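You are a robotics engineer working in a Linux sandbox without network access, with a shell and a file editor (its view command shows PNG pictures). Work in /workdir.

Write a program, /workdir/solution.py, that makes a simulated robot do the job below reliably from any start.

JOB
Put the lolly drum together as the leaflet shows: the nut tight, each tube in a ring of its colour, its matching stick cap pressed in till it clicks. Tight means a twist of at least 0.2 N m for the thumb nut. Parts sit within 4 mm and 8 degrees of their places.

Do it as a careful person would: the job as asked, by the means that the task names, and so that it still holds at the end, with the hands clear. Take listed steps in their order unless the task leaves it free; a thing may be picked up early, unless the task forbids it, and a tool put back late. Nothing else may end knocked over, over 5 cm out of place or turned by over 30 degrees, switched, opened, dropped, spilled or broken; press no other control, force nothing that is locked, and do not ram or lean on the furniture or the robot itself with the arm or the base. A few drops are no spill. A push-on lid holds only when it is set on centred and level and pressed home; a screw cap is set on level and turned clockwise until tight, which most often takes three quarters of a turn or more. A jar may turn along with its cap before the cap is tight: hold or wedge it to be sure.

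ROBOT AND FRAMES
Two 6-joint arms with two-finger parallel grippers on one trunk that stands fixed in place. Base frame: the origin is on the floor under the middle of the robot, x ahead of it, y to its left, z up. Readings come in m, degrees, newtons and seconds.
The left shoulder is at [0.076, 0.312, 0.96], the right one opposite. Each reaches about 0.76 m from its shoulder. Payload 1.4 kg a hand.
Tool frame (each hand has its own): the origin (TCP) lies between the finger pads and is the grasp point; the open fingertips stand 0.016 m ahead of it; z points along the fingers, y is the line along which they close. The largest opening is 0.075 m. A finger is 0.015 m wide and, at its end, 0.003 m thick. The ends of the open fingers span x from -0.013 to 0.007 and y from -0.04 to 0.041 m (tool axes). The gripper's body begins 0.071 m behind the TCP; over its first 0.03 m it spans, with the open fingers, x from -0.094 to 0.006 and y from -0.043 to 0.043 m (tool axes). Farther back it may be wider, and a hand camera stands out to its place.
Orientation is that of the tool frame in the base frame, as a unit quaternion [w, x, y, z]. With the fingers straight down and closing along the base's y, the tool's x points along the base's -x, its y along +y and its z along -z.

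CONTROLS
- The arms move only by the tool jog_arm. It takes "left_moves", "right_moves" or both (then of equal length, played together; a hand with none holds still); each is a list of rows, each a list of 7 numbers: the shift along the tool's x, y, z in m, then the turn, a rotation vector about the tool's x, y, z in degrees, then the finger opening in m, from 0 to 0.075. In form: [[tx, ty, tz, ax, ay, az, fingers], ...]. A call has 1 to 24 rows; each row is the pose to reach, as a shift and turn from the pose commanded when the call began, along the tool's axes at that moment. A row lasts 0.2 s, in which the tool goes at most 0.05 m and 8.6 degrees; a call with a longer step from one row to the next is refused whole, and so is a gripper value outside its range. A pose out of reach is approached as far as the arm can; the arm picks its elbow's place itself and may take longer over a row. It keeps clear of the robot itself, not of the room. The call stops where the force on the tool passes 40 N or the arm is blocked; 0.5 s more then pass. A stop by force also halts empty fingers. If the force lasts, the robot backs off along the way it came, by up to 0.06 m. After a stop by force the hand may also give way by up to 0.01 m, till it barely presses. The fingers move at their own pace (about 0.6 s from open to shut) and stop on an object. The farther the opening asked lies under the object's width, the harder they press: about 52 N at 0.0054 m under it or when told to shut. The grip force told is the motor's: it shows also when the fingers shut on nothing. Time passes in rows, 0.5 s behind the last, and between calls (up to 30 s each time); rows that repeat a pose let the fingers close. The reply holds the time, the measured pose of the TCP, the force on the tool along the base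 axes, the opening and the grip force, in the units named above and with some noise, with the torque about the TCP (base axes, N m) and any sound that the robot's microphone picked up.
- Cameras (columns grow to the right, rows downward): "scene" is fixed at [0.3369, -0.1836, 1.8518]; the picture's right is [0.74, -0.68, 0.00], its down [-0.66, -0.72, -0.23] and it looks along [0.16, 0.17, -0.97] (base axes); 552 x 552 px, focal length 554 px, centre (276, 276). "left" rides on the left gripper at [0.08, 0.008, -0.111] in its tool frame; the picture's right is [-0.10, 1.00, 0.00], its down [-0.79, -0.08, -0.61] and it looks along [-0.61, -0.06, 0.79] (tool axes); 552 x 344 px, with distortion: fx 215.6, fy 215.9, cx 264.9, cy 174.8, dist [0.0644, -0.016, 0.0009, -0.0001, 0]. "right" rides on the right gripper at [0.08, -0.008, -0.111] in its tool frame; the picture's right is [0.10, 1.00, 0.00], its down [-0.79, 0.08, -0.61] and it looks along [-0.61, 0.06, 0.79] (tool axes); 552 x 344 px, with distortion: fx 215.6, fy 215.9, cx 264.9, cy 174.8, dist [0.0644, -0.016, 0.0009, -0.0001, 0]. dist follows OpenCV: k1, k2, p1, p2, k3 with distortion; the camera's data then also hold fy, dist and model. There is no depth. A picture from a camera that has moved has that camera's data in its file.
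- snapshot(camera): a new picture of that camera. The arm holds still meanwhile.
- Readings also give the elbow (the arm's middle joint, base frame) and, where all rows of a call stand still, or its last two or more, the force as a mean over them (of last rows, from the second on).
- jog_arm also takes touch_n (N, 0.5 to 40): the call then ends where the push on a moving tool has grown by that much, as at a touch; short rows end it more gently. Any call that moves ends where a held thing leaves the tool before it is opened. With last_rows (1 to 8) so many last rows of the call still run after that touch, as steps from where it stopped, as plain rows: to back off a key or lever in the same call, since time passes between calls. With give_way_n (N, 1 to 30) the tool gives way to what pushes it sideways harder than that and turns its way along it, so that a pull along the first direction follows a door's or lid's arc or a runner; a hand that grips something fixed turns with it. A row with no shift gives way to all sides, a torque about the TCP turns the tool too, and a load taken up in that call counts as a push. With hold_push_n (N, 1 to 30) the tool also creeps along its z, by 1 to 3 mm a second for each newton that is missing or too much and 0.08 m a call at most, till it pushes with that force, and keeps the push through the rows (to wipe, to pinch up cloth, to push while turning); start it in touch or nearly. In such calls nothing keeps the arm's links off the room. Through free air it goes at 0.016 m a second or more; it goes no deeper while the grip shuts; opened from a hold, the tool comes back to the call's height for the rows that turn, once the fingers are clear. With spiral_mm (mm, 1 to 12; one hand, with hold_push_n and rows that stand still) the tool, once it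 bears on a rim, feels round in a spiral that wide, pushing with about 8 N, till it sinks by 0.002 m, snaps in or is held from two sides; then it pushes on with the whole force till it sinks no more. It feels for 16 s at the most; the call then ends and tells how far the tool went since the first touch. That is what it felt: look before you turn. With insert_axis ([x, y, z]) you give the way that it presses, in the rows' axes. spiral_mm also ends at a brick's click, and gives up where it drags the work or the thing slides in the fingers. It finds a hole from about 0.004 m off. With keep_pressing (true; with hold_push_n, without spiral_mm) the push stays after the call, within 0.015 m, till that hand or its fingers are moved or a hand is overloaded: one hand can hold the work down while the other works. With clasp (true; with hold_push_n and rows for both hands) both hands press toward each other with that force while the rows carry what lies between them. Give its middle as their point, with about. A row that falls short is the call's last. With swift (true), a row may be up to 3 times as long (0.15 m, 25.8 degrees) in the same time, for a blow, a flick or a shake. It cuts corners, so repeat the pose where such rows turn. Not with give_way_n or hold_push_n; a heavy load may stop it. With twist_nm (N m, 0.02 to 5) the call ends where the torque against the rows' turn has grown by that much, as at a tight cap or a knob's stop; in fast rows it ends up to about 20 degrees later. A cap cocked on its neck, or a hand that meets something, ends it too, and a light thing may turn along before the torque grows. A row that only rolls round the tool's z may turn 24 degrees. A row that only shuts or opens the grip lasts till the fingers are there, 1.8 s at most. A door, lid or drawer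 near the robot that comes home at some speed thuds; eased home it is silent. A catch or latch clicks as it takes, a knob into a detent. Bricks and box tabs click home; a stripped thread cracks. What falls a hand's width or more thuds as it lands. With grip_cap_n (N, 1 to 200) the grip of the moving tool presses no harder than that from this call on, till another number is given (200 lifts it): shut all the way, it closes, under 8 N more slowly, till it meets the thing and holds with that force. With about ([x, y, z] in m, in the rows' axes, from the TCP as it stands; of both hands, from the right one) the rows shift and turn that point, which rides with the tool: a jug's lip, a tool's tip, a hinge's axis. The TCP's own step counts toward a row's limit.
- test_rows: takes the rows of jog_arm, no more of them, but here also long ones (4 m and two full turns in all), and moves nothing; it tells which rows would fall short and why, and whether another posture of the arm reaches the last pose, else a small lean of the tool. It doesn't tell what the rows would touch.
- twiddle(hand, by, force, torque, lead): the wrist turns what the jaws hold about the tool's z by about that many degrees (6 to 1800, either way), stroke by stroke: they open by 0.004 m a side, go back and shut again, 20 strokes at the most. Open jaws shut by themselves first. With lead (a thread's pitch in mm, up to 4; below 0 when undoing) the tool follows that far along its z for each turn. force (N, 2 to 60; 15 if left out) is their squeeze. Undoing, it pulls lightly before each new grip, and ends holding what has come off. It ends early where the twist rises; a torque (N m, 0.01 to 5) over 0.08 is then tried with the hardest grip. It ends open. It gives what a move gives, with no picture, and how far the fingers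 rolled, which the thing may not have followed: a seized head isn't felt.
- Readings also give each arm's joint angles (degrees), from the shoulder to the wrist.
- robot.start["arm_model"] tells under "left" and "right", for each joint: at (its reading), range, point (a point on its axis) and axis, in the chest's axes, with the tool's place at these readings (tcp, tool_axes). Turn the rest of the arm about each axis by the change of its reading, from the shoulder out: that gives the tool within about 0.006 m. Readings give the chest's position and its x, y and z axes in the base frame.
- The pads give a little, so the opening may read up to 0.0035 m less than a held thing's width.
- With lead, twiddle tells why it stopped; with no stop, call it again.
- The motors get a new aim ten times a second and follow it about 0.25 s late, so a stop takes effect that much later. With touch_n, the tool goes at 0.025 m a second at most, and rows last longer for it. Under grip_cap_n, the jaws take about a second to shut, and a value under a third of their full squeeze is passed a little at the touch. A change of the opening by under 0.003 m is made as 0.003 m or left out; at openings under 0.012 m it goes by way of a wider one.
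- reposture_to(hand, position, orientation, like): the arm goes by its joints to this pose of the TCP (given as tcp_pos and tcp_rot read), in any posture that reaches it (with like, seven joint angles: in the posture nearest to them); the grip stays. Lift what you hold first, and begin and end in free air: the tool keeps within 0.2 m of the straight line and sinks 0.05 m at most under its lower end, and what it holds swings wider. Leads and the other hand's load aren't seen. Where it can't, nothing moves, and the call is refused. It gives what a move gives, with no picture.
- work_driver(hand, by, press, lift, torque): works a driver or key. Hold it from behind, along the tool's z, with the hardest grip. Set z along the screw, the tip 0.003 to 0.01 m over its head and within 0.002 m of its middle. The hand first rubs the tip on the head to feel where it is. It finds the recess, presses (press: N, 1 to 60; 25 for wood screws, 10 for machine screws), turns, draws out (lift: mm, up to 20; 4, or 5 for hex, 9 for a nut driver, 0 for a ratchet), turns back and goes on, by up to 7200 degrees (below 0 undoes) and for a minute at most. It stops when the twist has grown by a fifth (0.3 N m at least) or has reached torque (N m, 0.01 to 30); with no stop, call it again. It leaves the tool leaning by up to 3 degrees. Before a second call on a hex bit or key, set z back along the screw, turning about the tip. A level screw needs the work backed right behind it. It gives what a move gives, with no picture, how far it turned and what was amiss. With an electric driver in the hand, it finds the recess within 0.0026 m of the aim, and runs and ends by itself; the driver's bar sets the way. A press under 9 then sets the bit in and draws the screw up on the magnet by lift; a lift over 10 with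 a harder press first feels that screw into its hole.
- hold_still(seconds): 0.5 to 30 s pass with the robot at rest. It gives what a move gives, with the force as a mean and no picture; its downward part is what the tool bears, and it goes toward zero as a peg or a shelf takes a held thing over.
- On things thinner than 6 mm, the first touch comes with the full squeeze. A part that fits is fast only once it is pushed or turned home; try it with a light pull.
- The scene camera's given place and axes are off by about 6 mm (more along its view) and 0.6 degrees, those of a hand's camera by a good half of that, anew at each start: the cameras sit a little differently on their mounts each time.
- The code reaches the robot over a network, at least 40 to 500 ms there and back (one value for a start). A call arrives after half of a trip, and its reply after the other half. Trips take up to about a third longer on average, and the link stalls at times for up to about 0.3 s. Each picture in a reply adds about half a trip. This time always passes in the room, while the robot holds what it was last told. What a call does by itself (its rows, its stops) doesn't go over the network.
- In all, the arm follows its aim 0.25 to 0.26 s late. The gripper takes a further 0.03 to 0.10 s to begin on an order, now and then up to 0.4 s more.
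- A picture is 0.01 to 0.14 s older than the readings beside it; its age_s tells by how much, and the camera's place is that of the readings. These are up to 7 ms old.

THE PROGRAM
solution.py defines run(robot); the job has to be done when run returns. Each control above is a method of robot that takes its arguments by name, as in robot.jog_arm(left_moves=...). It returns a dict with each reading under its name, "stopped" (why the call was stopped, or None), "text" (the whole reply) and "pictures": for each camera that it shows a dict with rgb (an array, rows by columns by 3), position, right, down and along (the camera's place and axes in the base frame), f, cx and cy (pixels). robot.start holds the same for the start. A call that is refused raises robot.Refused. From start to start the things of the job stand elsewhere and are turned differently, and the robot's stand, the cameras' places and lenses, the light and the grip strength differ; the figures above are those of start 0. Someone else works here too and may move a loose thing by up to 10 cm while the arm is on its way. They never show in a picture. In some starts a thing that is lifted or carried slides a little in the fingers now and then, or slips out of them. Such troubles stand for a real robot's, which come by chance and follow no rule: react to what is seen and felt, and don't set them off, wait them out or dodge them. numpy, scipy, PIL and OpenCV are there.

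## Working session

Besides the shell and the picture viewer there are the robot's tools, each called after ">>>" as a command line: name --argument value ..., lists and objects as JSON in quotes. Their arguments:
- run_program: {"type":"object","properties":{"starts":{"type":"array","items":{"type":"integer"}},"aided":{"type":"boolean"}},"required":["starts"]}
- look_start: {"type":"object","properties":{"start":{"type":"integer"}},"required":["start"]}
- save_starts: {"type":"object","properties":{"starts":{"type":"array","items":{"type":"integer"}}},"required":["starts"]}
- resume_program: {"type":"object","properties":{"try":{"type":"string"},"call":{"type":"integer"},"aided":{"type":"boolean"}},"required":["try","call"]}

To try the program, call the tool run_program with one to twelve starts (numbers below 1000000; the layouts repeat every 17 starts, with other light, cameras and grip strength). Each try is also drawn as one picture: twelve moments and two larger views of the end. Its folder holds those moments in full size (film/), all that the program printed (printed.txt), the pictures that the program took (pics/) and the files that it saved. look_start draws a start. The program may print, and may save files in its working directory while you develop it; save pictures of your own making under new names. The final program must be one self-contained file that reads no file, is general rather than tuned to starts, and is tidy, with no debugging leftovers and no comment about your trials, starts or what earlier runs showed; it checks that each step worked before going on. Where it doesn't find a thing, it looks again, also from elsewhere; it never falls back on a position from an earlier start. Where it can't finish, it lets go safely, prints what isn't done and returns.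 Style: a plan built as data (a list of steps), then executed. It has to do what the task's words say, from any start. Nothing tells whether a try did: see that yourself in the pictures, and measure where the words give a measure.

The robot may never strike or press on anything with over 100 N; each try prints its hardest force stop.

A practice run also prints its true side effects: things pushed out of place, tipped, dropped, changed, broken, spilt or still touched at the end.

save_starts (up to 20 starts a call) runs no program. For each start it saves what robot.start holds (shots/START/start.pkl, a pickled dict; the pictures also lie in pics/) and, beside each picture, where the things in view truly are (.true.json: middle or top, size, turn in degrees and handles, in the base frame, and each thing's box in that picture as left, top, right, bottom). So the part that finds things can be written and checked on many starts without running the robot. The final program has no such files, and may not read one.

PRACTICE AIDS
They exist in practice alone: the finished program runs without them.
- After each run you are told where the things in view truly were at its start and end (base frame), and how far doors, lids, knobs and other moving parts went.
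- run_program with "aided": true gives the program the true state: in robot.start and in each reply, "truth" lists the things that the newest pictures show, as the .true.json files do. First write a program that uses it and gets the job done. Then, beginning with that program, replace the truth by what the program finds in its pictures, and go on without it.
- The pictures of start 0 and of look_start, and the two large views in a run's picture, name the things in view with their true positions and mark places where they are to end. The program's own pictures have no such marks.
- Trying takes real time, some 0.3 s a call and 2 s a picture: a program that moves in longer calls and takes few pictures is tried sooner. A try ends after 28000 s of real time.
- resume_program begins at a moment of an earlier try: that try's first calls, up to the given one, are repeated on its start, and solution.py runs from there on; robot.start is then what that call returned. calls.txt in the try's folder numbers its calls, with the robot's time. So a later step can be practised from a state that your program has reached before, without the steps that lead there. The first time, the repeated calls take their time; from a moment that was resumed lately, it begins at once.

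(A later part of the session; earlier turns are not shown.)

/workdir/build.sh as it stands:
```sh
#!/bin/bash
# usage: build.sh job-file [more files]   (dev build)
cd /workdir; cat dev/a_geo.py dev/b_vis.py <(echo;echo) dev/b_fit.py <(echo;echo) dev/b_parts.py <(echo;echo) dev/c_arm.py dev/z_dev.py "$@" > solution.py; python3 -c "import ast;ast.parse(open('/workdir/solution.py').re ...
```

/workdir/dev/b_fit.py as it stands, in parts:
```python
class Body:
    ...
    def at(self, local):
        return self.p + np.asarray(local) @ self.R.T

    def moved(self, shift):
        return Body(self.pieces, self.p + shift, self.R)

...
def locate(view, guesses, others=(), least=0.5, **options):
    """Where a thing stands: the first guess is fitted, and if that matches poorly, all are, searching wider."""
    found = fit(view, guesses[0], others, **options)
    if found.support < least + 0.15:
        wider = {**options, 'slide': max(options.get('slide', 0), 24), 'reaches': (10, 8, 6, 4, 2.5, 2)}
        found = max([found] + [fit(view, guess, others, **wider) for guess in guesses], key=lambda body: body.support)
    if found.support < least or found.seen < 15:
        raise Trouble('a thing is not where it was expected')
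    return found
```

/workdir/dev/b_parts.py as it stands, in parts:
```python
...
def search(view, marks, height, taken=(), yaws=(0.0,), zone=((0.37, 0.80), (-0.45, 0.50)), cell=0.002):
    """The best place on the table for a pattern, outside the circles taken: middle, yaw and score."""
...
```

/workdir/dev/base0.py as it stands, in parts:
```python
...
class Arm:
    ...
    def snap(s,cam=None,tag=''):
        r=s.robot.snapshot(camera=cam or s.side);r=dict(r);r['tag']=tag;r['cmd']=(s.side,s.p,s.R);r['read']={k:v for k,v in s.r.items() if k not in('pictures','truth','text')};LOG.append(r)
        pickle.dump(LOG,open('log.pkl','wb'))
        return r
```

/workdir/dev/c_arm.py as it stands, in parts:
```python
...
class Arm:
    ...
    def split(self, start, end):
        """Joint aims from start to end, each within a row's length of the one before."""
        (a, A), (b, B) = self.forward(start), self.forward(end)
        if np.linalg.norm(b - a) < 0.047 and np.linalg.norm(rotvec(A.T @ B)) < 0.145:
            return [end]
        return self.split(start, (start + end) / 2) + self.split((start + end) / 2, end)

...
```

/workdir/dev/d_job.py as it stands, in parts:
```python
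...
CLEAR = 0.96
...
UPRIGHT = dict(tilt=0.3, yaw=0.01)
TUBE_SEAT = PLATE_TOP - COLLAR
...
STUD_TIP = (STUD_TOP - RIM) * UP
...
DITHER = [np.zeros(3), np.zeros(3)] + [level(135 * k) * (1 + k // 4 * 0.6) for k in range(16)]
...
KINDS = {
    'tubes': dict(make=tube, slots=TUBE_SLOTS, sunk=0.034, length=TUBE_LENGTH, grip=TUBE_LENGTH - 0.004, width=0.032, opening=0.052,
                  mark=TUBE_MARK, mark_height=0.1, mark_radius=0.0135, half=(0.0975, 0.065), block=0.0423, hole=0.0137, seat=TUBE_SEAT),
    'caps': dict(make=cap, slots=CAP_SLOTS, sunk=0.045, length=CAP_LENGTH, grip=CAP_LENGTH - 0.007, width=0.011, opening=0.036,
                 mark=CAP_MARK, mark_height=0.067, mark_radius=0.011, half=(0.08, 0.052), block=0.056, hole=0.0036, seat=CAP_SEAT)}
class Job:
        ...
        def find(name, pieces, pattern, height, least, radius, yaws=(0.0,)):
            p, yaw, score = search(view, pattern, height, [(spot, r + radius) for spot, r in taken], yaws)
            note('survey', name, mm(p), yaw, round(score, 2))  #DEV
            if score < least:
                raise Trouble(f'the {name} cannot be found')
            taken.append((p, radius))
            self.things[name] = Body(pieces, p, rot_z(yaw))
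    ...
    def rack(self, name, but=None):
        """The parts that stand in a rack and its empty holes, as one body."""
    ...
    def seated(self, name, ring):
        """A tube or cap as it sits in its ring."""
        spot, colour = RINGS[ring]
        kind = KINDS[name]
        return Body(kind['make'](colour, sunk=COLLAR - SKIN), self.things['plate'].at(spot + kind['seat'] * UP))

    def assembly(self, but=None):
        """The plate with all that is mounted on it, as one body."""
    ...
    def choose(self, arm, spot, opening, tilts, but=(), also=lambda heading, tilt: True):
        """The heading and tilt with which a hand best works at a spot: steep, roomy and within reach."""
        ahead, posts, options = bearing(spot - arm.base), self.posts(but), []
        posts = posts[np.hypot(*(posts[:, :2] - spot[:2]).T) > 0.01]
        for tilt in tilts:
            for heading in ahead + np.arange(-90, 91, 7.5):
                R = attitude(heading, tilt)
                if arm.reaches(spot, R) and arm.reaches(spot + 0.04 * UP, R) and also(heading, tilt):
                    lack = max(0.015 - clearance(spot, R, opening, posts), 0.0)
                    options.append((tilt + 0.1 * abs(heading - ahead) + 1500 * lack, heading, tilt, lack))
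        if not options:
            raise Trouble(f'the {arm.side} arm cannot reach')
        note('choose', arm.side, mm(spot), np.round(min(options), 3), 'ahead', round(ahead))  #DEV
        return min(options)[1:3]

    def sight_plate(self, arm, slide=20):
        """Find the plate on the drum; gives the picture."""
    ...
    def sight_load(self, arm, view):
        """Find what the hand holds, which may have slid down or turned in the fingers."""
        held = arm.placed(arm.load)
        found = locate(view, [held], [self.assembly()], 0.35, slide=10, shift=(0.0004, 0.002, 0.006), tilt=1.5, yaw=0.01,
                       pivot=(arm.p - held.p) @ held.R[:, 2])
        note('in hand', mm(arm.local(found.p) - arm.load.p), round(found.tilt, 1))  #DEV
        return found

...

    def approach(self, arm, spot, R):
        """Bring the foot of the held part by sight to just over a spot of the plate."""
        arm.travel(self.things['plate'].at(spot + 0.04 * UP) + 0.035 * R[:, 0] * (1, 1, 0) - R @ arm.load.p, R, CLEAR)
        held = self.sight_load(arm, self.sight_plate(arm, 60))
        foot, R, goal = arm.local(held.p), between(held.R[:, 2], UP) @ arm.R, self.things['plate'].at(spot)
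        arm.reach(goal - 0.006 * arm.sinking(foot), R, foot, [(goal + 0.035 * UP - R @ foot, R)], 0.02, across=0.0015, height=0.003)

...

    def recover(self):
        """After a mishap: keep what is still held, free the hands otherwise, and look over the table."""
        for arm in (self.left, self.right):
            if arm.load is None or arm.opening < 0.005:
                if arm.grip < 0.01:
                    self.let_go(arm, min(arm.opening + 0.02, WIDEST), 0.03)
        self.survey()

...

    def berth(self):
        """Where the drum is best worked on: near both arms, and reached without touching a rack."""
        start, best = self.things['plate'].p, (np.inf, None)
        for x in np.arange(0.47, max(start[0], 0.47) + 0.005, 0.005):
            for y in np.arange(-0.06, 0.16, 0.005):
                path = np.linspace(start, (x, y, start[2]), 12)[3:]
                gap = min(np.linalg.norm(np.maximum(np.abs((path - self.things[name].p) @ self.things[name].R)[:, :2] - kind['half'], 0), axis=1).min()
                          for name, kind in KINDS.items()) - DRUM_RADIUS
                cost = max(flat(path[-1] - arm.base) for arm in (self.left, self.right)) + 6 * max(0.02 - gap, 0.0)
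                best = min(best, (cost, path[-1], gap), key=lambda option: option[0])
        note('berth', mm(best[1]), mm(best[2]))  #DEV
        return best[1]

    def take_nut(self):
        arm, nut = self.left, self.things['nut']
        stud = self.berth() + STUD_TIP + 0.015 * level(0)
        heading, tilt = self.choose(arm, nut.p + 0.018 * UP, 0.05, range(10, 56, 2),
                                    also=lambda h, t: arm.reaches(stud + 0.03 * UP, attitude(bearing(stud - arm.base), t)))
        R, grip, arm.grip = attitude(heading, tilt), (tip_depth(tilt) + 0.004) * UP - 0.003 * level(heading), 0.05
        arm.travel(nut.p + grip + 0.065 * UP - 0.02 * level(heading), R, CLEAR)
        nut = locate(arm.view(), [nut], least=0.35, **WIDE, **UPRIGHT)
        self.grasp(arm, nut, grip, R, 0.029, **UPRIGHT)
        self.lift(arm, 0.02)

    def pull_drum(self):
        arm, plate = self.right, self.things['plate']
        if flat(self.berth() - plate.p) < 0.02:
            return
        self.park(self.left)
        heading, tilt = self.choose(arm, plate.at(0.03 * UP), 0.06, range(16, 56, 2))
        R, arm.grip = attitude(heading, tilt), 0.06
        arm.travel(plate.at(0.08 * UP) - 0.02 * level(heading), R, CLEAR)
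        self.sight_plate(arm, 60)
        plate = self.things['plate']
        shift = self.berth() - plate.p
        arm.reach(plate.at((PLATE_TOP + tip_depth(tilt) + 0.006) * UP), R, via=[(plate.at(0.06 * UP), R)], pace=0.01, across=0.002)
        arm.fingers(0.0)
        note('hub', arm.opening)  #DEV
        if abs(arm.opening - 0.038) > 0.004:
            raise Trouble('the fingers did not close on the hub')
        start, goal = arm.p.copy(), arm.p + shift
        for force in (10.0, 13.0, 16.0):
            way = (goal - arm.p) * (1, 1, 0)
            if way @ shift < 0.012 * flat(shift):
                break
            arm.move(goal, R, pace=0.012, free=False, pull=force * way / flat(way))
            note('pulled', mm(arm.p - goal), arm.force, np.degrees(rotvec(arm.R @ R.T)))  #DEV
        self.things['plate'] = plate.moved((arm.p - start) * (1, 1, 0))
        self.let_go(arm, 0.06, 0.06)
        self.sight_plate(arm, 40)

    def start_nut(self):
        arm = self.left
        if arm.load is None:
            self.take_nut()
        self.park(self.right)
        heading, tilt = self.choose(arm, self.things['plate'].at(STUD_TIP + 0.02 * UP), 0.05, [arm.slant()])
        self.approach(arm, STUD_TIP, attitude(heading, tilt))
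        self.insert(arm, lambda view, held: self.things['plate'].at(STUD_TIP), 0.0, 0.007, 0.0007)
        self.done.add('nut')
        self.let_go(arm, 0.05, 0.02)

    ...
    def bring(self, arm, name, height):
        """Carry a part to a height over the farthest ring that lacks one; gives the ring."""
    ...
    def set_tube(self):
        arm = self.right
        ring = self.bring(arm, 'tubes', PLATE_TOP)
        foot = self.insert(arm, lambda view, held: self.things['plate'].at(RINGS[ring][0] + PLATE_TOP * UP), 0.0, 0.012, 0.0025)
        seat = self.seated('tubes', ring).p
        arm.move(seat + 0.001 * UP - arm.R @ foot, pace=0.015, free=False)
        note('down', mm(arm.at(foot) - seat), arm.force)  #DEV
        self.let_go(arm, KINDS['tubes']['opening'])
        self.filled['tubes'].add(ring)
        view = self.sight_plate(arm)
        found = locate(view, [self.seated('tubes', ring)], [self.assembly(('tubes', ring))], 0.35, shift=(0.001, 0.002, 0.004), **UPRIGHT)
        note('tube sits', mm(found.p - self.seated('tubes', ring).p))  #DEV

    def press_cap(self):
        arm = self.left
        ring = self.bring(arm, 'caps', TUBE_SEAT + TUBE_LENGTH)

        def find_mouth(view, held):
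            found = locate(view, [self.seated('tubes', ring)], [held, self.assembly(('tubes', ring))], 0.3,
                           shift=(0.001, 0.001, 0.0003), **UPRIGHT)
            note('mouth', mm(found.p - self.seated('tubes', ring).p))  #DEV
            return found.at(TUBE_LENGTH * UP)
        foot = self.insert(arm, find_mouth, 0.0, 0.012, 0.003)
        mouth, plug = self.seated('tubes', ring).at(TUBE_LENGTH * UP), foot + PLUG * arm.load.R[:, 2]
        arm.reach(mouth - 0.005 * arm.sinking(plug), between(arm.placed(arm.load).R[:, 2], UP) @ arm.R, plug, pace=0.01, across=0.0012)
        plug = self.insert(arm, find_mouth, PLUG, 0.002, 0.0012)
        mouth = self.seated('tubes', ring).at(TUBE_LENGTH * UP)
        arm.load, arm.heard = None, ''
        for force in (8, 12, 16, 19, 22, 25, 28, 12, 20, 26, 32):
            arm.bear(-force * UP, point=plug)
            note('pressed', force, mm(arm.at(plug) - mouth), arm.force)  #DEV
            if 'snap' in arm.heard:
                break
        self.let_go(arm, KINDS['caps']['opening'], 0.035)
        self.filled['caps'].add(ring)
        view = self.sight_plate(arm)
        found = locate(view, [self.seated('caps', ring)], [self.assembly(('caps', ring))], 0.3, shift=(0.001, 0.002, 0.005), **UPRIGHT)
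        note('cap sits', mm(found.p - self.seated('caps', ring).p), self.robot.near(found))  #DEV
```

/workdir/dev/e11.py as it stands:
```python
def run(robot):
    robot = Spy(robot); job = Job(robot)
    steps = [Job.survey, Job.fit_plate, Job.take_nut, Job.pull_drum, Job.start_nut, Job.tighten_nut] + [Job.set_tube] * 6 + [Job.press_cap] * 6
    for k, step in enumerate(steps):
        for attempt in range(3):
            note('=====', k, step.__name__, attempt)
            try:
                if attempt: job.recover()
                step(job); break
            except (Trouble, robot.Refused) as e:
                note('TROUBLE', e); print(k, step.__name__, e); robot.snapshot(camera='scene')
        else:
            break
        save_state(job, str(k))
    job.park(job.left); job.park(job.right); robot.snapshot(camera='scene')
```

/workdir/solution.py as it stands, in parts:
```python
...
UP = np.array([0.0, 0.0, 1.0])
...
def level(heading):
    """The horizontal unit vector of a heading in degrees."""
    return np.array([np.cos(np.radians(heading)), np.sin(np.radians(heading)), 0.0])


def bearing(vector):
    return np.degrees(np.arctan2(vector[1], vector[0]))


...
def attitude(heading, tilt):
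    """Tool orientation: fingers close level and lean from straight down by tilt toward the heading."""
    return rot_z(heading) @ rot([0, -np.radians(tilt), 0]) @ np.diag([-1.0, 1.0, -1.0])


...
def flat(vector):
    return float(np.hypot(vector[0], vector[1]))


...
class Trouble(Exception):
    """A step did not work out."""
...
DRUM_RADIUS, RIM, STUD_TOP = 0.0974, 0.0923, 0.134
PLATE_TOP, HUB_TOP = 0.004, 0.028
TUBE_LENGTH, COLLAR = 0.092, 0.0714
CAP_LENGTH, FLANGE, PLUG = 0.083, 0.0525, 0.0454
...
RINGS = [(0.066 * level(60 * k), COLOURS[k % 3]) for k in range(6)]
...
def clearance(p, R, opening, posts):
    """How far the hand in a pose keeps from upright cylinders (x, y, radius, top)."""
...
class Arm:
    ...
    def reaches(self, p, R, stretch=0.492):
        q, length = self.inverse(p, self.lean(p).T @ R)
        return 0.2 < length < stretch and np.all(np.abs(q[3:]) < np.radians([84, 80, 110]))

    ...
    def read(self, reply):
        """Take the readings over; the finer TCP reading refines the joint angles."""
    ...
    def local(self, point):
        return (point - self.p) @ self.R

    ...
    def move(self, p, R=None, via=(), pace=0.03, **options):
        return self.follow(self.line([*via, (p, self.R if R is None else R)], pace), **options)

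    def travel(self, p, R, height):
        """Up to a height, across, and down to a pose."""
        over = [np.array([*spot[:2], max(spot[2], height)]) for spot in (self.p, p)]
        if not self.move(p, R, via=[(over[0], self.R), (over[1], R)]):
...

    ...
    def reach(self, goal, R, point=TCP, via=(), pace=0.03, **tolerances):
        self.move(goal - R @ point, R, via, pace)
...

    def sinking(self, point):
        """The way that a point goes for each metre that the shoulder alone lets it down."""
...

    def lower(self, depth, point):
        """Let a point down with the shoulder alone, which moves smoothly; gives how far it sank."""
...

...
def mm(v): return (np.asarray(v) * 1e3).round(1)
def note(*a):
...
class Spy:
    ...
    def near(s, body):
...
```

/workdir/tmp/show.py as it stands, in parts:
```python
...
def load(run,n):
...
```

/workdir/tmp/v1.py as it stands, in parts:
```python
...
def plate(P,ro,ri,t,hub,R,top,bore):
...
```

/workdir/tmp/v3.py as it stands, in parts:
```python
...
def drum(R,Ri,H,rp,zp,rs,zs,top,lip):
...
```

```bash
cd /workdir
python3 - <<'E'
def sub(path, a, b, count=1):
    s=open(path).read(); assert a in s, (path, a[:60]); open(path,'w').write(s.replace(a,b,count))
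def between(path, a, b, new):
    s=open(path).read(); i=s.index(a); j=s.index(b,i) if b else len(s); open(path,'w').write(s[:i]+new+s[j:])
J='dev/d_job.py'
sub('dev/b_fit.py','found.seen < 15','found.seen < 10')
sub(J,'''                if arm.reaches(spot, R) and arm.reaches(spot + 0.04 * UP, R) and also(heading, tilt):
                    lack = max(0.015 - clearance(spot, R, opening, posts), 0.0)
                    options.append((tilt + 0.1 * abs(heading - ahead) + 1500 * lack, heading, tilt, lack))''',
'''                if arm.reaches(spot, R, stretch=0.5):
                    strained = not (arm.reaches(spot + 0.04 * UP, R) and also(heading, tilt))
                    lack = max(0.015 - clearance(spot, R, opening, posts), 0.0)
                    options.append((tilt + 0.1 * abs(heading - ahead) + 1500 * lack + 60 * strained, heading, tilt, lack))''')
between(J,'    def approach(self','    def recover(self','''    def sight_both(self, arm, slide=12):
        """Find the plate and the held part in one picture; gives the picture and the part."""
        view = self.sight_plate(arm, slide)
        return view, self.sight_load(arm, view)

    def hover(self, arm, held, spot, lead, across, via=()):
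        """Take the held part upright to where its axis, at the height of lead, will sink onto a spot of the plate."""
        point, goal = arm.local(held.at(lead * UP)), self.things['plate'].at(spot)
        R = between(held.R[:, 2], UP) @ arm.R
        arm.reach(goal - 0.005 * arm.sinking(point), R, point, [(goal + rise * UP - R @ point, R) for rise in via],
                  0.02 if via else 0.01, across=across, height=0.002)

    def approach(self, arm, spot, R):
        """Bring the foot of the held part by sight to just over a spot of the plate."""
        arm.travel(self.things['plate'].at(spot + 0.04 * UP) + 0.035 * R[:, 0] * (1, 1, 0) - R @ arm.load.p, R, CLEAR)
        self.hover(arm, self.sight_both(arm, 60)[1], spot, 0.0, 0.002, [0.035])

    def line_up(self, arm, spot, lead, leeway):
        """Look and correct till the held part hovers true; gives the picture and the part as last seen."""
        for nudges in range(5):
            view, held = self.sight_both(arm)
            point = arm.local(held.at(lead * UP))
            off = arm.at(point) - self.things['plate'].at(spot)
            note('off', mm(off), mm(off + off[2] * arm.sinking(point))[:2], self.robot.near(held))  #DEV
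            if nudges == 4 or flat(off + off[2] * arm.sinking(point)) < leeway and 0.001 < off[2] < 0.012:
                return view, held
            self.hover(arm, held, spot, lead, 0.7 * leeway)

    def insert(self, arm, spot, depth, leeway):
        """Lower the held part till its foot is by depth past a spot of the plate; gives the part as last seen."""
        for shift in DITHER[:8]:
            _, held = self.line_up(arm, spot + (0.0004 + leeway) * shift, 0.0, leeway)
            arm.lower(held.p[2] - self.things['plate'].at(spot)[2] + depth + 0.004, arm.local(held.p))
            view, held = self.sight_both(arm)
            off, ray = held.p - self.things['plate'].at(spot), held.p - view.p
            note('landed', mm(off), self.robot.near(held))  #DEV
            if off[2] < -depth / 2 and flat(off) < leeway + 0.002:
                return held
            # The part rests on a rim, so its height is known, and with that its distance from the camera.
            arm.load = arm.load.moved(np.clip(-off[2] / ray[2] * ray * (1, 1, 0), -0.001, 0.001) @ arm.R)
            arm.move(arm.p + (0.005 - off[2]) * UP, pace=0.005, free=False)
        raise Trouble('the part does not go in')

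''')
between(J,'    def berth(self','    def take_nut','''    def berth(self):
        """Where the drum is best worked on: near both arms, and reached without touching a rack."""
        start = self.things['plate'].p
        ends = np.array([(x, y, start[2]) for x in np.arange(0.47, 0.6, 0.005) for y in np.arange(-0.06, 0.16, 0.005)])
        paths = start + np.linspace(0.3, 1, 9)[:, None, None] * (ends - start)
        cost = np.max([np.hypot(*(ends - arm.base)[:, :2].T) for arm in (self.left, self.right)], 0)
        for name, kind in KINDS.items():
            outside = np.maximum(np.abs((paths - self.things[name].p) @ self.things[name].R)[..., :2] - kind['half'], 0)
            cost += 6 * np.maximum(DRUM_RADIUS + 0.02 - np.linalg.norm(outside, axis=2).min(0), 0)
        return ends[cost.argmin()]

''')
sub(J,"stud = self.berth() + STUD_TIP + 0.015 * level(0)","stud = self.berth() + STUD_TIP + 0.02 * level(0)")
sub(J,"arm.reaches(stud + 0.03 * UP, attitude(bearing(stud - arm.base), t))","arm.reaches(stud + 0.05 * UP, attitude(bearing(stud - arm.base), t))")
sub(J,"start, goal = arm.p.copy(), arm.p + shift\n","start, goal = arm.p.copy(), arm.p + shift * (1 + 0.01 / flat(shift))\n")
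sub(J,"self.insert(arm, lambda view, held: self.things['plate'].at(STUD_TIP), 0.0, 0.007, 0.0007)","self.insert(arm, STUD_TIP, 0.007, 0.0007)")
sub(J,"foot = self.insert(arm, lambda view, held: self.things['plate'].at(RINGS[ring][0] + PLATE_TOP * UP), 0.0, 0.012, 0.0025)",
      "foot = arm.local(self.insert(arm, RINGS[ring][0] + PLATE_TOP * UP, 0.012, 0.0025).p)")
between(J,'    def press_cap(self','        arm.load, arm.heard','''    def press_cap(self):
        arm, height = self.left, TUBE_SEAT + TUBE_LENGTH
        ring = self.bring(arm, 'caps', height)
        view, held = self.line_up(arm, RINGS[ring][0] + height * UP, 0.0, 0.003)
        found = locate(view, [self.seated('tubes', ring)], [held, self.assembly(('tubes', ring))], 0.3, shift=(0.001, 0.001, 0.0003), **UPRIGHT)
        mouth = (found.at(TUBE_LENGTH * UP) - self.things['plate'].p) @ self.things['plate'].R
        note('mouth', mm(mouth - RINGS[ring][0]))  #DEV
        self.hover(arm, held, mouth, PLUG, 0.001)
        _, held = self.line_up(arm, mouth, PLUG, 0.0012)
        plug, mouth = arm.local(held.at(PLUG * UP)), self.things['plate'].at(mouth)
        arm.lower(arm.at(plug)[2] - mouth[2] + 0.006, plug)
''')
E
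./build.sh dev/d_job.py dev/e11.py; python3 -m pyflakes solution.py 2>/dev/null | head
```

```text
(no output)
```

>>> run_program --starts '[11,12,13,14,16,19,20,21,22,23]' --aided true

```text
start 11: the program ran to its end; ended at 837 s after 505 calls; force stops 0; side effects: none; picture: runs/019_start11/film.png
truly, at the start (base frame, m): lolly drum middle [0.599, 0.051, 0.787], turned -85.0 degrees; drum plate middle [0.671, 0.319, 0.734], turned -98.0 degrees; red lolly tube middle [0.559, -0.161, 0.774], turned -76.0 degrees; green lolly tube middle [0.497, -0.177, 0.774], turned -76.0 degrees; orange lolly tube middle [0.575, -0.223, 0.774], turned -76.0 degrees; red lolly tube middle [0.529, -0.301, 0.774], turned -76.0 degrees; green lolly tube middle [0.591, -0.285, 0.774], turned -76.0 degrees; orange lolly tube middle [0.513, -0.239, 0.774], turned -76.0 degrees; thumb nut middle [0.434, 0.046, 0.728], turned -113.0 degrees; red stick cap middle [0.42, 0.21, 0.771], turned -91.0 degrees; green stick cap middle [0.476, 0.209, 0.771], turned -91.0 degrees; orange stick cap middle [0.423, 0.318, 0.771], turned -91.0 degrees; red stick cap middle [0.477, 0.263, 0.771], turned -91.0 degrees; green stick cap middle [0.421, 0.264, 0.771], turned -91.0 degrees; orange stick cap middle [0.479, 0.317, 0.771], turned -91.0 degrees; stick holder middle [0.449, 0.264, 0.747], turned -91.0 degrees
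truly, at the end (base frame, m): lolly drum middle [0.474, -0.004, 0.787], turned -92.0 degrees; drum plate middle [0.473, -0.005, 0.826], turned -92.0 degrees; red lolly tube middle [0.471, -0.071, 0.792], turned -90.0 degrees; green lolly tube middle [0.528, -0.04, 0.792], turned -72.0 degrees; orange lolly tube middle [0.415, -0.036, 0.792], turned -45.0 degrees; red lolly tube middle [0.475, 0.061, 0.792], turned -35.0 degrees; green lolly tube middle [0.418, 0.03, 0.792], turned -20.0 degrees; orange lolly tube middle [0.531, 0.027, 0.792], turned -9.0 degrees; thumb nut middle [0.474, -0.004, 0.848], turned -163.0 degrees; red stick cap middle [0.471, -0.071, 0.828], turned -117.0 degrees; green stick cap middle [0.418, 0.03, 0.828], turned -116.0 degrees; orange stick cap middle [0.531, 0.027, 0.828], turned -126.0 degrees; red stick cap middle [0.475, 0.061, 0.828], turned -168.0 degrees; green stick cap middle [0.528, -0.04, 0.828], turned -120.0 degrees; orange stick cap middle [0.415, -0.036, 0.828], turned -180.0 degrees; stick holder middle [0.449, 0.264, 0.747], turned -91.0 degrees

start 12: the program ran to its end; ended at 841 s after 521 calls; force stops 0; side effects: none; picture: runs/019_start12/film.png
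truly, at the start (base frame, m): lolly drum middle [0.61, 0.057, 0.787], turned -84.0 degrees; drum plate middle [0.66, 0.314, 0.734], turned -102.0 degrees; red lolly tube middle [0.511, -0.136, 0.774], turned -66.0 degrees; green lolly tube middle [0.452, -0.162, 0.774], turned -66.0 degrees; orange lolly tube middle [0.537, -0.194, 0.774], turned -66.0 degrees; red lolly tube middle [0.504, -0.278, 0.774], turned -66.0 degrees; green lolly tube middle [0.563, -0.252, 0.774], turned -66.0 degrees; orange lolly tube middle [0.478, -0.22, 0.774], turned -66.0 degrees; thumb nut middle [0.469, 0.002, 0.728], turned -93.0 degrees; red stick cap middle [0.446, 0.222, 0.771], turned -83.0 degrees; green stick cap middle [0.502, 0.229, 0.771], turned -83.0 degrees; orange stick cap middle [0.433, 0.329, 0.771], turned -83.0 degrees; red stick cap middle [0.495, 0.282, 0.771], turned -83.0 degrees; green stick cap middle [0.439, 0.275, 0.771], turned -83.0 degrees; orange stick cap middle [0.488, 0.336, 0.771], turned -83.0 degrees; stick holder middle [0.467, 0.279, 0.747], turned -83.0 degrees
truly, at the end (base frame, m): lolly drum middle [0.48, 0.032, 0.787], turned -85.0 degrees; drum plate middle [0.479, 0.033, 0.826], turned -86.0 degrees; red lolly tube middle [0.484, -0.032, 0.792], turned -40.0 degrees; green lolly tube middle [0.539, 0.005, 0.792], turned -67.0 degrees; orange lolly tube middle [0.424, -0.005, 0.792], turned -39.0 degrees; red lolly tube middle [0.475, 0.099, 0.792], turned 4.0 degrees; green lolly tube middle [0.419, 0.062, 0.792], turned -27.0 degrees; orange lolly tube middle [0.533, 0.07, 0.792], turned 2.0 degrees; thumb nut middle [0.48, 0.032, 0.848], turned -92.0 degrees; red stick cap middle [0.484, -0.032, 0.828], turned -106.0 degrees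; green stick cap middle [0.419, 0.062, 0.828], turned -107.0 degrees; orange stick cap middle [0.533, 0.07, 0.828], turned -95.0 degrees; red stick cap middle [0.475, 0.099, 0.828], turned -91.0 degrees; green stick cap middle [0.539, 0.005, 0.828], turned -118.0 degrees; orange stick cap middle [0.424, -0.005, 0.828], turned -116.0 degrees; stick holder middle [0.467, 0.279, 0.747], turned -83.0 degrees

start 13: the program ran to its end; ended at 855 s after 503 calls; force stops 0; side effects: none; picture: runs/019_start13/film.png
truly, at the start (base frame, m): lolly drum middle [0.594, 0.057, 0.787], turned -90.0 degrees; drum plate middle [0.669, 0.297, 0.734], turned -95.0 degrees; red lolly tube middle [0.527, -0.165, 0.774], turned -104.0 degrees; green lolly tube middle [0.465, -0.149, 0.774], turned -104.0 degrees; orange lolly tube middle [0.511, -0.227, 0.774], turned -104.0 degrees; red lolly tube middle [0.433, -0.273, 0.774], turned -104.0 degrees; green lolly tube middle [0.495, -0.289, 0.774], turned -104.0 degrees; orange lolly tube middle [0.449, -0.211, 0.774], turned -104.0 degrees; thumb nut middle [0.443, -0.041, 0.728], turned -95.0 degrees; red stick cap middle [0.448, 0.249, 0.771], turned -94.0 degrees; green stick cap middle [0.504, 0.245, 0.771], turned -94.0 degrees; orange stick cap middle [0.456, 0.357, 0.771], turned -94.0 degrees; red stick cap middle [0.508, 0.299, 0.771], turned -94.0 degrees; green stick cap middle [0.452, 0.303, 0.771], turned -94.0 degrees; orange stick cap middle [0.512, 0.353, 0.771], turned -94.0 degrees; tube holder middle [0.48, -0.219, 0.74], turned -104.0 degrees
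truly, at the end (base frame, m): lolly drum middle [0.475, 0.004, 0.787], turned -100.0 degrees; drum plate middle [0.474, 0.004, 0.826], turned -99.0 degrees; red lolly tube middle [0.464, -0.061, 0.792], turned -75.0 degrees; green lolly tube middle [0.525, -0.037, 0.792], turned -105.0 degrees; orange lolly tube middle [0.413, -0.019, 0.792], turned -70.0 degrees; red lolly tube middle [0.485, 0.07, 0.792], turned -68.0 degrees; green lolly tube middle [0.423, 0.046, 0.792], turned -78.0 degrees; orange lolly tube middle [0.536, 0.028, 0.792], turned -107.0 degrees; thumb nut middle [0.475, 0.004, 0.848], turned -123.0 degrees; red stick cap middle [0.464, -0.061, 0.828], turned -129.0 degrees; green stick cap middle [0.423, 0.046, 0.828], turned -123.0 degrees; orange stick cap middle [0.536, 0.028, 0.828], turned -132.0 degrees; red stick cap middle [0.485, 0.07, 0.828], turned -168.0 degrees; green stick cap middle [0.525, -0.037, 0.828], turned -130.0 degrees; orange stick cap middle [0.413, -0.019, 0.828], turned -144.0 degrees; stick holder middle [0.48, 0.301, 0.747], turned -94.0 degrees

start 14: the program ran to its end; ended at 791 s after 531 calls; force stops 0; side effects: none; picture: runs/019_start14/film.png
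truly, at the start (base frame, m): lolly drum middle [0.602, 0.047, 0.787], turned -79.0 degrees; drum plate middle [0.656, 0.281, 0.734], turned -92.0 degrees; red lolly tube middle [0.535, -0.121, 0.774], turned -94.0 degrees; green lolly tube middle [0.471, -0.117, 0.774], turned -94.0 degrees; orange lolly tube middle [0.531, -0.185, 0.774], turned -94.0 degrees; red lolly tube middle [0.463, -0.245, 0.774], turned -94.0 degrees; green lolly tube middle [0.527, -0.249, 0.774], turned -94.0 degrees; orange lolly tube middle [0.467, -0.181, 0.774], turned -94.0 degrees; thumb nut middle [0.429, -0.029, 0.728], turned -85.0 degrees; red stick cap middle [0.441, 0.247, 0.771], turned -99.0 degrees; green stick cap middle [0.496, 0.239, 0.771], turned -99.0 degrees; orange stick cap middle [0.457, 0.354, 0.771], turned -99.0 degrees; red stick cap middle [0.504, 0.292, 0.771], turned -99.0 degrees; green stick cap middle [0.449, 0.301, 0.771], turned -99.0 degrees; orange stick cap middle [0.512, 0.346, 0.771], turned -99.0 degrees; stick holder middle [0.476, 0.297, 0.747], turned -99.0 degrees
truly, at the end (base frame, m): lolly drum middle [0.483, 0.035, 0.787], turned -79.0 degrees; drum plate middle [0.482, 0.035, 0.826], turned -80.0 degrees; red lolly tube middle [0.494, -0.03, 0.792], turned -99.0 degrees; green lolly tube middle [0.545, 0.013, 0.792], turned -85.0 degrees; orange lolly tube middle [0.431, -0.007, 0.792], turned -71.0 degrees; red lolly tube middle [0.47, 0.1, 0.792], turned -56.0 degrees; green lolly tube middle [0.42, 0.058, 0.792], turned -77.0 degrees; orange lolly tube middle [0.533, 0.077, 0.792], turned -109.0 degrees; thumb nut middle [0.483, 0.035, 0.848], turned -90.0 degrees; red stick cap middle [0.494, -0.03, 0.828], turned -129.0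 degrees; green stick cap middle [0.42, 0.058, 0.828], turned -125.0 degrees; orange stick cap middle [0.533, 0.077, 0.828], turned -132.0 degrees; red stick cap middle [0.47, 0.1, 0.828], turned -163.0 degrees; green stick cap middle [0.545, 0.013, 0.828], turned -120.0 degrees; orange stick cap middle [0.431, -0.007, 0.828], turned -175.0 degrees; stick holder middle [0.477, 0.297, 0.747], turned -99.0 degrees

start 16: the program ran to its end; ended at 758 s after 430 calls; force stops 0; side effects: none; picture: runs/019_start16/film.png
truly, at the start (base frame, m): lolly drum middle [0.597, 0.048, 0.787], turned -96.0 degrees; drum plate middle [0.634, 0.328, 0.734], turned -90.0 degrees; red lolly tube middle [0.498, -0.154, 0.774], turned -91.0 degrees; green lolly tube middle [0.434, -0.153, 0.774], turned -91.0 degrees; orange lolly tube middle [0.497, -0.218, 0.774], turned -91.0 degrees; red lolly tube middle [0.432, -0.281, 0.774], turned -91.0 degrees; green lolly tube middle [0.496, -0.282, 0.774], turned -91.0 degrees; orange lolly tube middle [0.433, -0.217, 0.774], turned -91.0 degrees; thumb nut middle [0.446, -0.031, 0.728], turned -110.0 degrees; red stick cap middle [0.43, 0.215, 0.771], turned -93.0 degrees; green stick cap middle [0.486, 0.212, 0.771], turned -93.0 degrees; orange stick cap middle [0.435, 0.323, 0.771], turned -93.0 degrees; red stick cap middle [0.489, 0.266, 0.771], turned -93.0 degrees; green stick cap middle [0.433, 0.269, 0.771], turned -93.0 degrees; orange stick cap middle [0.491, 0.32, 0.771], turned -93.0 degrees; stick holder middle [0.461, 0.268, 0.747], turned -93.0 degrees
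truly, at the end (base frame, m): lolly drum middle [0.472, -0.004, 0.787], turned -93.0 degrees; drum plate middle [0.472, -0.004, 0.826], turned -93.0 degrees; red lolly tube middle [0.469, -0.069, 0.792], turned -93.0 degrees; green lolly tube middle [0.528, -0.04, 0.792], turned -95.0 degrees; orange lolly tube middle [0.414, -0.033, 0.792], turned -65.0 degrees; red lolly tube middle [0.475, 0.062, 0.792], turned -53.0 degrees; green lolly tube middle [0.416, 0.031, 0.792], turned -27.0 degrees; orange lolly tube middle [0.531, 0.027, 0.792], turned -106.0 degrees; thumb nut middle [0.472, -0.004, 0.848], turned -116.0 degrees; red stick cap middle [0.469, -0.069, 0.828], turned -120.0 degrees; green stick cap middle [0.486, 0.212, 0.771], turned -93.0 degrees; orange stick cap middle [0.435, 0.323, 0.771], turned -93.0 degrees; red stick cap middle [0.489, 0.266, 0.771], turned -93.0 degrees; green stick cap middle [0.528, -0.039, 0.828], turned -123.0 degrees; orange stick cap middle [0.491, 0.32, 0.771], turned -93.0 degrees; stick holder middle [0.461, 0.268, 0.747], turned -93.0 degrees
14 press_cap a thing is not where it was expected
14 press_cap a thing is not where it was expected
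14 press_cap a thing is not where it was expected

start 19: the program ran to its end; ended at 844 s after 521 calls; force stops 0; side effects: none; picture: runs/019_start19/film.png
truly, at the start (base frame, m): lolly drum middle [0.606, 0.043, 0.787], turned -99.0 degrees; drum plate middle [0.661, 0.316, 0.734], turned -81.0 degrees; red lolly tube middle [0.548, -0.146, 0.774], turned -108.0 degrees; green lolly tube middle [0.487, -0.126, 0.774], turned -108.0 degrees; orange lolly tube middle [0.529, -0.207, 0.774], turned -108.0 degrees; red lolly tube middle [0.448, -0.248, 0.774], turned -108.0 degrees; green lolly tube middle [0.509, -0.268, 0.774], turned -108.0 degrees; orange lolly tube middle [0.468, -0.187, 0.774], turned -108.0 degrees; thumb nut middle [0.416, 0.021, 0.728], turned -84.0 degrees; red stick cap middle [0.437, 0.245, 0.771], turned -92.0 degrees; green stick cap middle [0.493, 0.242, 0.771], turned -92.0 degrees; orange stick cap middle [0.442, 0.353, 0.771], turned -92.0 degrees; red stick cap middle [0.495, 0.296, 0.771], turned -92.0 degrees; green stick cap middle [0.439, 0.299, 0.771], turned -92.0 degrees; orange stick cap middle [0.498, 0.35, 0.771], turned -92.0 degrees; stick holder middle [0.467, 0.298, 0.747], turned -92.0 degrees
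truly, at the end (base frame, m): lolly drum middle [0.469, 0.024, 0.787], turned -100.0 degrees; drum plate middle [0.468, 0.023, 0.826], turned -100.0 degrees; red lolly tube middle [0.457, -0.041, 0.792], turned -90.0 degrees; green lolly tube middle [0.418, 0.065, 0.792], turned -85.0 degrees; orange lolly tube middle [0.406, 0.001, 0.792], turned -79.0 degrees; red lolly tube middle [0.479, 0.088, 0.792], turned -68.0 degrees; green lolly tube middle [0.519, -0.018, 0.792], turned -88.0 degrees; orange lolly tube middle [0.53, 0.047, 0.792], turned -102.0 degrees; thumb nut middle [0.469, 0.024, 0.848], turned -94.0 degrees; red stick cap middle [0.457, -0.041, 0.828], turned -125.0 degrees; green stick cap middle [0.418, 0.065, 0.828], turned -118.0 degrees; orange stick cap middle [0.53, 0.047, 0.828], turned -128.0 degrees; red stick cap middle [0.479, 0.088, 0.828], turned -81.0 degrees; green stick cap middle [0.519, -0.018, 0.828], turned -127.0 degrees; orange stick cap middle [0.406, 0.001, 0.828], turned -140.0 degrees; stick holder middle [0.467, 0.298, 0.747], turned -93.0 degrees

start 20: the program ran to its end; ended at 804 s after 528 calls; force stops 0; side effects: none; picture: runs/019_start20/film.png
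truly, at the start (base frame, m): lolly drum middle [0.6, 0.047, 0.787], turned -79.0 degrees; drum plate middle [0.654, 0.309, 0.734], turned -96.0 degrees; red lolly tube middle [0.623, -0.158, 0.774], turned -122.0 degrees; green lolly tube middle [0.569, -0.124, 0.774], turned -122.0 degrees; orange lolly tube middle [0.59, -0.212, 0.774], turned -122.0 degrees; red lolly tube middle [0.501, -0.232, 0.774], turned -122.0 degrees; green lolly tube middle [0.556, -0.266, 0.774], turned -122.0 degrees; orange lolly tube middle [0.535, -0.178, 0.774], turned -122.0 degrees; thumb nut middle [0.418, -0.076, 0.728], turned -104.0 degrees; red stick cap middle [0.433, 0.232, 0.771], turned -93.0 degrees; green stick cap middle [0.489, 0.229, 0.771], turned -93.0 degrees; orange stick cap middle [0.44, 0.34, 0.771], turned -93.0 degrees; red stick cap middle [0.492, 0.283, 0.771], turned -93.0 degrees; green stick cap middle [0.436, 0.286, 0.771], turned -93.0 degrees; orange stick cap middle [0.495, 0.337, 0.771], turned -93.0 degrees; stick holder middle [0.464, 0.284, 0.747], turned -93.0 degrees
truly, at the end (base frame, m): lolly drum middle [0.485, 0.05, 0.787], turned -72.0 degrees; drum plate middle [0.484, 0.051, 0.826], turned -71.0 degrees; red lolly tube middle [0.505, -0.011, 0.792], turned -106.0 degrees; green lolly tube middle [0.419, 0.064, 0.792], turned -95.0 degrees; orange lolly tube middle [0.441, 0.002, 0.792], turned -93.0 degrees; red lolly tube middle [0.462, 0.113, 0.792], turned -89.0 degrees; green lolly tube middle [0.549, 0.037, 0.792], turned -107.0 degrees; orange lolly tube middle [0.528, 0.101, 0.792], turned -105.0 degrees; thumb nut middle [0.485, 0.05, 0.848], turned -102.0 degrees; red stick cap middle [0.505, -0.011, 0.828], turned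 -118.0 degrees; green stick cap middle [0.419, 0.064, 0.828], turned -118.0 degrees; orange stick cap middle [0.528, 0.101, 0.828], turned -126.0 degrees; red stick cap middle [0.462, 0.113, 0.828], turned -162.0 degrees; green stick cap middle [0.549, 0.037, 0.828], turned -120.0 degrees; orange stick cap middle [0.441, 0.001, 0.829], turned 179.0 degrees; stick holder middle [0.464, 0.286, 0.747], turned -93.0 degrees

start 21: the program ran to its end; ended at 91 s after 39 calls; force stops 0; side effects: lolly plate is still touched; picture: runs/019_start21/film.png
truly, at the start (base frame, m): lolly drum middle [0.596, 0.031, 0.787], turned -92.0 degrees; drum plate middle [0.666, 0.283, 0.734], turned -92.0 degrees; red lolly tube middle [0.522, -0.158, 0.774], turned -96.0 degrees; green lolly tube middle [0.458, -0.151, 0.774], turned -96.0 degrees; orange lolly tube middle [0.515, -0.221, 0.774], turned -96.0 degrees; red lolly tube middle [0.444, -0.278, 0.774], turned -96.0 degrees; green lolly tube middle [0.508, -0.285, 0.774], turned -96.0 degrees; orange lolly tube middle [0.451, -0.215, 0.774], turned -96.0 degrees; thumb nut middle [0.425, 0.033, 0.728], turned -69.0 degrees; red stick cap middle [0.451, 0.213, 0.771], turned -88.0 degrees; green stick cap middle [0.507, 0.215, 0.771], turned -88.0 degrees; orange stick cap middle [0.448, 0.321, 0.771], turned -88.0 degrees; red stick cap middle [0.506, 0.269, 0.771], turned -88.0 degrees; green stick cap middle [0.45, 0.267, 0.771], turned -88.0 degrees; orange stick cap middle [0.504, 0.323, 0.771], turned -88.0 degrees; stick holder middle [0.478, 0.268, 0.747], turned -88.0 degrees
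truly, at the end (base frame, m): lolly drum middle [0.596, 0.031, 0.787], turned -92.0 degrees; drum plate middle [0.442, 0.433, 0.98], turned -35.0 degrees; red lolly tube middle [0.522, -0.158, 0.774], turned -96.0 degrees; green lolly tube middle [0.458, -0.151, 0.774], turned -96.0 degrees; orange lolly tube middle [0.515, -0.221, 0.774], turned -96.0 degrees; red lolly tube middle [0.444, -0.278, 0.774], turned -96.0 degrees; green lolly tube middle [0.508, -0.285, 0.774], turned -96.0 degrees; orange lolly tube middle [0.451, -0.215, 0.774], turned -96.0 degrees; thumb nut middle [0.425, 0.033, 0.728], turned -69.0 degrees; red stick cap middle [0.451, 0.213, 0.771], turned -88.0 degrees; green stick cap middle [0.507, 0.215, 0.771], turned -88.0 degrees; orange stick cap middle [0.448, 0.321, 0.771], turned -88.0 degrees; red stick cap middle [0.506, 0.269, 0.771], turned -88.0 degrees; green stick cap middle [0.45, 0.267, 0.771], turned -88.0 degrees; orange stick cap middle [0.504, 0.323, 0.771], turned -88.0 degrees; stick holder middle [0.478, 0.268, 0.747], turned -88.0 degrees
1 fit_plate a thing is not where it was expected
1 fit_plate a thing is not where it was expected
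1 fit_plate a thing is not where it was expected

start 22: the program ran to its end; ended at 161 s after 97 calls; force stops 0; side effects: lolly nut is still touched; picture: runs/019_start22/film.png
truly, at the start (base frame, m): lolly drum middle [0.568, 0.042, 0.787], turned -89.0 degrees; drum plate middle [0.658, 0.266, 0.734], turned -88.0 degrees; red lolly tube middle [0.512, -0.151, 0.774], turned -73.0 degrees; green lolly tube middle [0.451, -0.17, 0.774], turned -73.0 degrees; orange lolly tube middle [0.531, -0.213, 0.774], turned -73.0 degrees; red lolly tube middle [0.489, -0.293, 0.774], turned -73.0 degrees; green lolly tube middle [0.55, -0.274, 0.774], turned -73.0 degrees; orange lolly tube middle [0.47, -0.231, 0.774], turned -73.0 degrees; thumb nut middle [0.432, 0.05, 0.728], turned -114.0 degrees; red stick cap middle [0.433, 0.2, 0.771], turned -103.0 degrees; green stick cap middle [0.488, 0.187, 0.771], turned -103.0 degrees; orange stick cap middle [0.458, 0.305, 0.771], turned -103.0 degrees; red stick cap middle [0.5, 0.24, 0.771], turned -103.0 degrees; green stick cap middle [0.446, 0.253, 0.771], turned -103.0 degrees; orange stick cap middle [0.513, 0.292, 0.771], turned -103.0 degrees; stick holder middle [0.473, 0.246, 0.747], turned -103.0 degrees
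truly, at the end (base frame, m): lolly drum middle [0.476, -0.005, 0.787], turned -93.0 degrees; drum plate middle [0.476, -0.005, 0.826], turned -91.0 degrees; red lolly tube middle [0.512, -0.151, 0.774], turned -73.0 degrees; green lolly tube middle [0.451, -0.17, 0.774], turned -73.0 degrees; orange lolly tube middle [0.531, -0.213, 0.774], turned -73.0 degrees; red lolly tube middle [0.489, -0.293, 0.774], turned -73.0 degrees; green lolly tube middle [0.55, -0.274, 0.774], turned -73.0 degrees; orange lolly tube middle [0.47, -0.231, 0.774], turned -73.0 degrees; thumb nut middle [0.45, 0.442, 0.984], turned -83.0 degrees; red stick cap middle [0.433, 0.2, 0.771], turned -103.0 degrees; green stick cap middle [0.488, 0.187, 0.771], turned -103.0 degrees; orange stick cap middle [0.458, 0.305, 0.771], turned -103.0 degrees; red stick cap middle [0.5, 0.24, 0.771], turned -103.0 degrees; green stick cap middle [0.446, 0.253, 0.771], turned -103.0 degrees; orange stick cap middle [0.513, 0.292, 0.771], turned -103.0 degrees; stick holder middle [0.473, 0.246, 0.747], turned -103.0 degrees
1 fit_plate a thing is not where it was expected
4 start_nut a thing is not where it was expected
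4 start_nut a thing is not where it was expected
4 start_nut a thing is not where it was expected

start 23: the program ran to its end; ended at 1038 s after 637 calls; force stops 0; side effects: none; picture: runs/019_start23/film.png
truly, at the start (base frame, m): lolly drum middle [0.608, 0.041, 0.787], turned -97.0 degrees; drum plate middle [0.668, 0.284, 0.734], turned -93.0 degrees; red lolly tube middle [0.543, -0.159, 0.774], turned -107.0 degrees; green lolly tube middle [0.482, -0.141, 0.774], turned -107.0 degrees; orange lolly tube middle [0.524, -0.221, 0.774], turned -107.0 degrees; red lolly tube middle [0.444, -0.263, 0.774], turned -107.0 degrees; green lolly tube middle [0.505, -0.282, 0.774], turned -107.0 degrees; orange lolly tube middle [0.463, -0.202, 0.774], turned -107.0 degrees; thumb nut middle [0.464, -0.062, 0.728], turned -100.0 degrees; red stick cap middle [0.448, 0.222, 0.771], turned -92.0 degrees; green stick cap middle [0.504, 0.22, 0.771], turned -92.0 degrees; orange stick cap middle [0.452, 0.33, 0.771], turned -92.0 degrees; red stick cap middle [0.506, 0.274, 0.771], turned -92.0 degrees; green stick cap middle [0.45, 0.276, 0.771], turned -92.0 degrees; orange stick cap middle [0.508, 0.328, 0.771], turned -92.0 degrees; stick holder middle [0.478, 0.275, 0.747], turned -92.0 degrees
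truly, at the end (base frame, m): lolly drum middle [0.476, 0.02, 0.787], turned -94.0 degrees; drum plate middle [0.476, 0.02, 0.826], turned -94.0 degrees; red lolly tube middle [0.47, -0.046, 0.792], turned -116.0 degrees; green lolly tube middle [0.42, 0.057, 0.792], turned -84.0 degrees; orange lolly tube middle [0.415, -0.009, 0.792], turned -79.0 degrees; red lolly tube middle [0.48, 0.086, 0.792], turned -69.0 degrees; green lolly tube middle [0.531, -0.018, 0.792], turned -117.0 degrees; orange lolly tube middle [0.535, 0.049, 0.792], turned -103.0 degrees; thumb nut middle [0.476, 0.02, 0.848], turned -77.0 degrees; red stick cap middle [0.47, -0.046, 0.828], turned -121.0 degrees; green stick cap middle [0.42, 0.057, 0.828], turned -115.0 degrees; orange stick cap middle [0.535, 0.049, 0.828], turned -125.0 degrees; red stick cap middle [0.48, 0.086, 0.828], turned -167.0 degrees; green stick cap middle [0.531, -0.018, 0.828], turned -123.0 degrees; orange stick cap middle [0.415, -0.009, 0.828], turned 179.0 degrees; stick holder middle [0.478, 0.275, 0.747], turned -92.0 degrees
```

```bash
cd /workdir && cp -r dev old/dev_019
cat > tmp/sum.py <<'E'
import sys,glob,re,numpy as np
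def vec(s): return np.array([float(x) for x in s.split()])
for d in sorted(glob.glob(f'/workdir/runs/{sys.argv[1]}_start*'),key=lambda d:int(d.split('start')[1])):
    try: L=open(d+'/log.txt').read().split('\n')
    except: continue
    step='';ev=[];snap=[];f=None;sits=[];tsits=[];hand=[];tw=[];n=0;weak=[];land=0;gap=None
    for l in L:
        c=l[1:l.find(' ')]
        m=re.search(r'===== (\d+) (\S+)',l)
        if m: step=m[1]
        if 'TROUBLE' in l: ev.append(f'{c}/s{step}:'+l.split('TROUBLE ')[1][:34])
        if 'STOP' in l: ev.append(f'{c}/s{step}:STOP '+re.sub(r'stopped in row|; the comm.*|\(|\)| hand|the ','',l.split('STOP ')[1])[:34])
        m=re.search(r'pressed (\d+)',l)
        if m: f=m[1];n+=1
        if 'cap sits' in l: snap.append(f);sits.append(vec(re.search(r'sits \[([^\]]*)',l)[1])[2])
        if 'tube sits' in l: tsits.append(vec(re.search(r'sits \[([^\]]*)',l)[1])[2])
        if 'EXTRA' in l and 'snap' not in l: ev.append(f'{c}/s{step}:'+l.split('EXTRA ')[1][:40])
        m=re.search(r'in hand \[([^\]]*)\] (\S+)',l)
        if m and np.linalg.norm(vec(m[1]))>4.5 and (not hand or hand[-1][0]!=step): hand.append((step,c,m[1].split(),m[2]))
        m=re.search(r'stroke (\d+).*\[([^\]]*)\]$',l)
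        if m: tw.append((int(m[1]),vec(m[2])[2]))
        m=re.search(r'nut gap \[([^\]]*)',l)
        if m: gap=vec(m[1])[2]
        land+='landed' in l
    print('##',d.split('start')[1],'snaps',sum('snap' in l for l in L),'F',','.join(snap),'cap',*sits,'| tube',*tsits,'| landings',land,'| strokes',tw[-1][0]+1 if tw else 0,'tw',*[int(t[1]) for t in tw[-4:]],'gap',gap)
    if ev: print('    ',' ; '.join(ev))
    if hand: print('     slid',*[f"s{h[0]}@{h[1]}({','.join(h[2])};{h[3]})" for h in hand])
E
python3 tmp/sum.py 019
```

```text
## 11 snaps 6 F 12,12,16,12,19,19 cap -0.3 0.1 -0.4 0.2 -0.9 -0.3 | tube 0.6 -0.6 -0.3 0.7 0.6 0.9 | landings 7 | strokes 17 tw 8 7 36 56 gap -0.5
## 12 snaps 6 F 16,12,12,12,25,25 cap -0.2 -0.9 -0.9 -0.4 0.2 -1.4 | tube 0.3 -0.3 0.3 -0.1 0.1 0.9 | landings 8 | strokes 16 tw 13 8 25 73 gap -0.8
## 13 snaps 6 F 16,16,16,16,22,16 cap -0.4 -0.4 -0.3 -0.7 -0.5 -0.8 | tube 0.6 0.5 0.5 0.6 0.7 1.4 | landings 7 | strokes 16 tw 8 8 39 66 gap -0.5
## 14 snaps 6 F 22,12,12,12,12,16 cap -0.2 -0.9 0.3 -1.0 -1.0 -1.4 | tube 0.3 -0.0 -0.2 0.5 0.6 0.2 | landings 7 | strokes 15 tw 0 13 11 60 gap -1.1
## 16 snaps 2 F 28,19 cap -0.0 -0.7 | tube 0.3 -0.3 0.3 -0.2 0.7 1.1 | landings 7 | strokes 16 tw 8 11 4 44 gap -0.5
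     366/s12:STOP  6 left: arm was blocked ; 367/s12:STOP  6 left: arm was blocked ; 368/s12:STOP  10 left: arm was blocked ; 413/s14:a thing is not where it was expect ; 420/s14:a thing is not where it was expect ; 427/s14:a thing is not where it was expect
## 19 snaps 6 F 22,22,12,19,12,8 cap -0.7 -0.5 -1.6 -1.2 -1.4 -0.2 | tube 0.3 -0.6 -0.2 -0.2 0.3 0.3 | landings 8 | strokes 14 tw 6 7 11 53 gap -0.9
## 20 snaps 5 F 19,16,16,32,12,19 cap 0.1 -0.7 -0.2 0.6 -1.0 -0.6 | tube -0.2 0.1 0.3 0.1 0.3 0.4 | landings 7 | strokes 14 tw 5 11 7 46 gap -1.2
     469/s15:STOP  6 left: arm was blocked
## 21 snaps 0 F  cap | tube | landings 0 | strokes 0 tw gap None
     16/s1:a thing is not where it was expect ; 27/s1:a thing is not where it was expect ; 35/s1:a thing is not where it was expect
## 22 snaps 0 F  cap | tube | landings 0 | strokes 0 tw gap None
     10/s1:a thing is not where it was expect ; 75/s4:a thing is not where it was expect ; 89/s4:a thing is not where it was expect ; 94/s4:a thing is not where it was expect
## 23 snaps 6 F 28,16,19,12,25,19 cap 0.2 -1.0 -0.2 -1.5 -1.0 -1.6 | tube 0.8 0.8 -0.1 0.5 0.6 0.8 | landings 12 | strokes 16 tw 12 15 11 45 gap -0.6
     466/s12:STOP  6 left: arm was blocked ; 467/s12:STOP  7 left: arm was blocked
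     slid s7@239(5.1,0.5,7.2;0.5)
```

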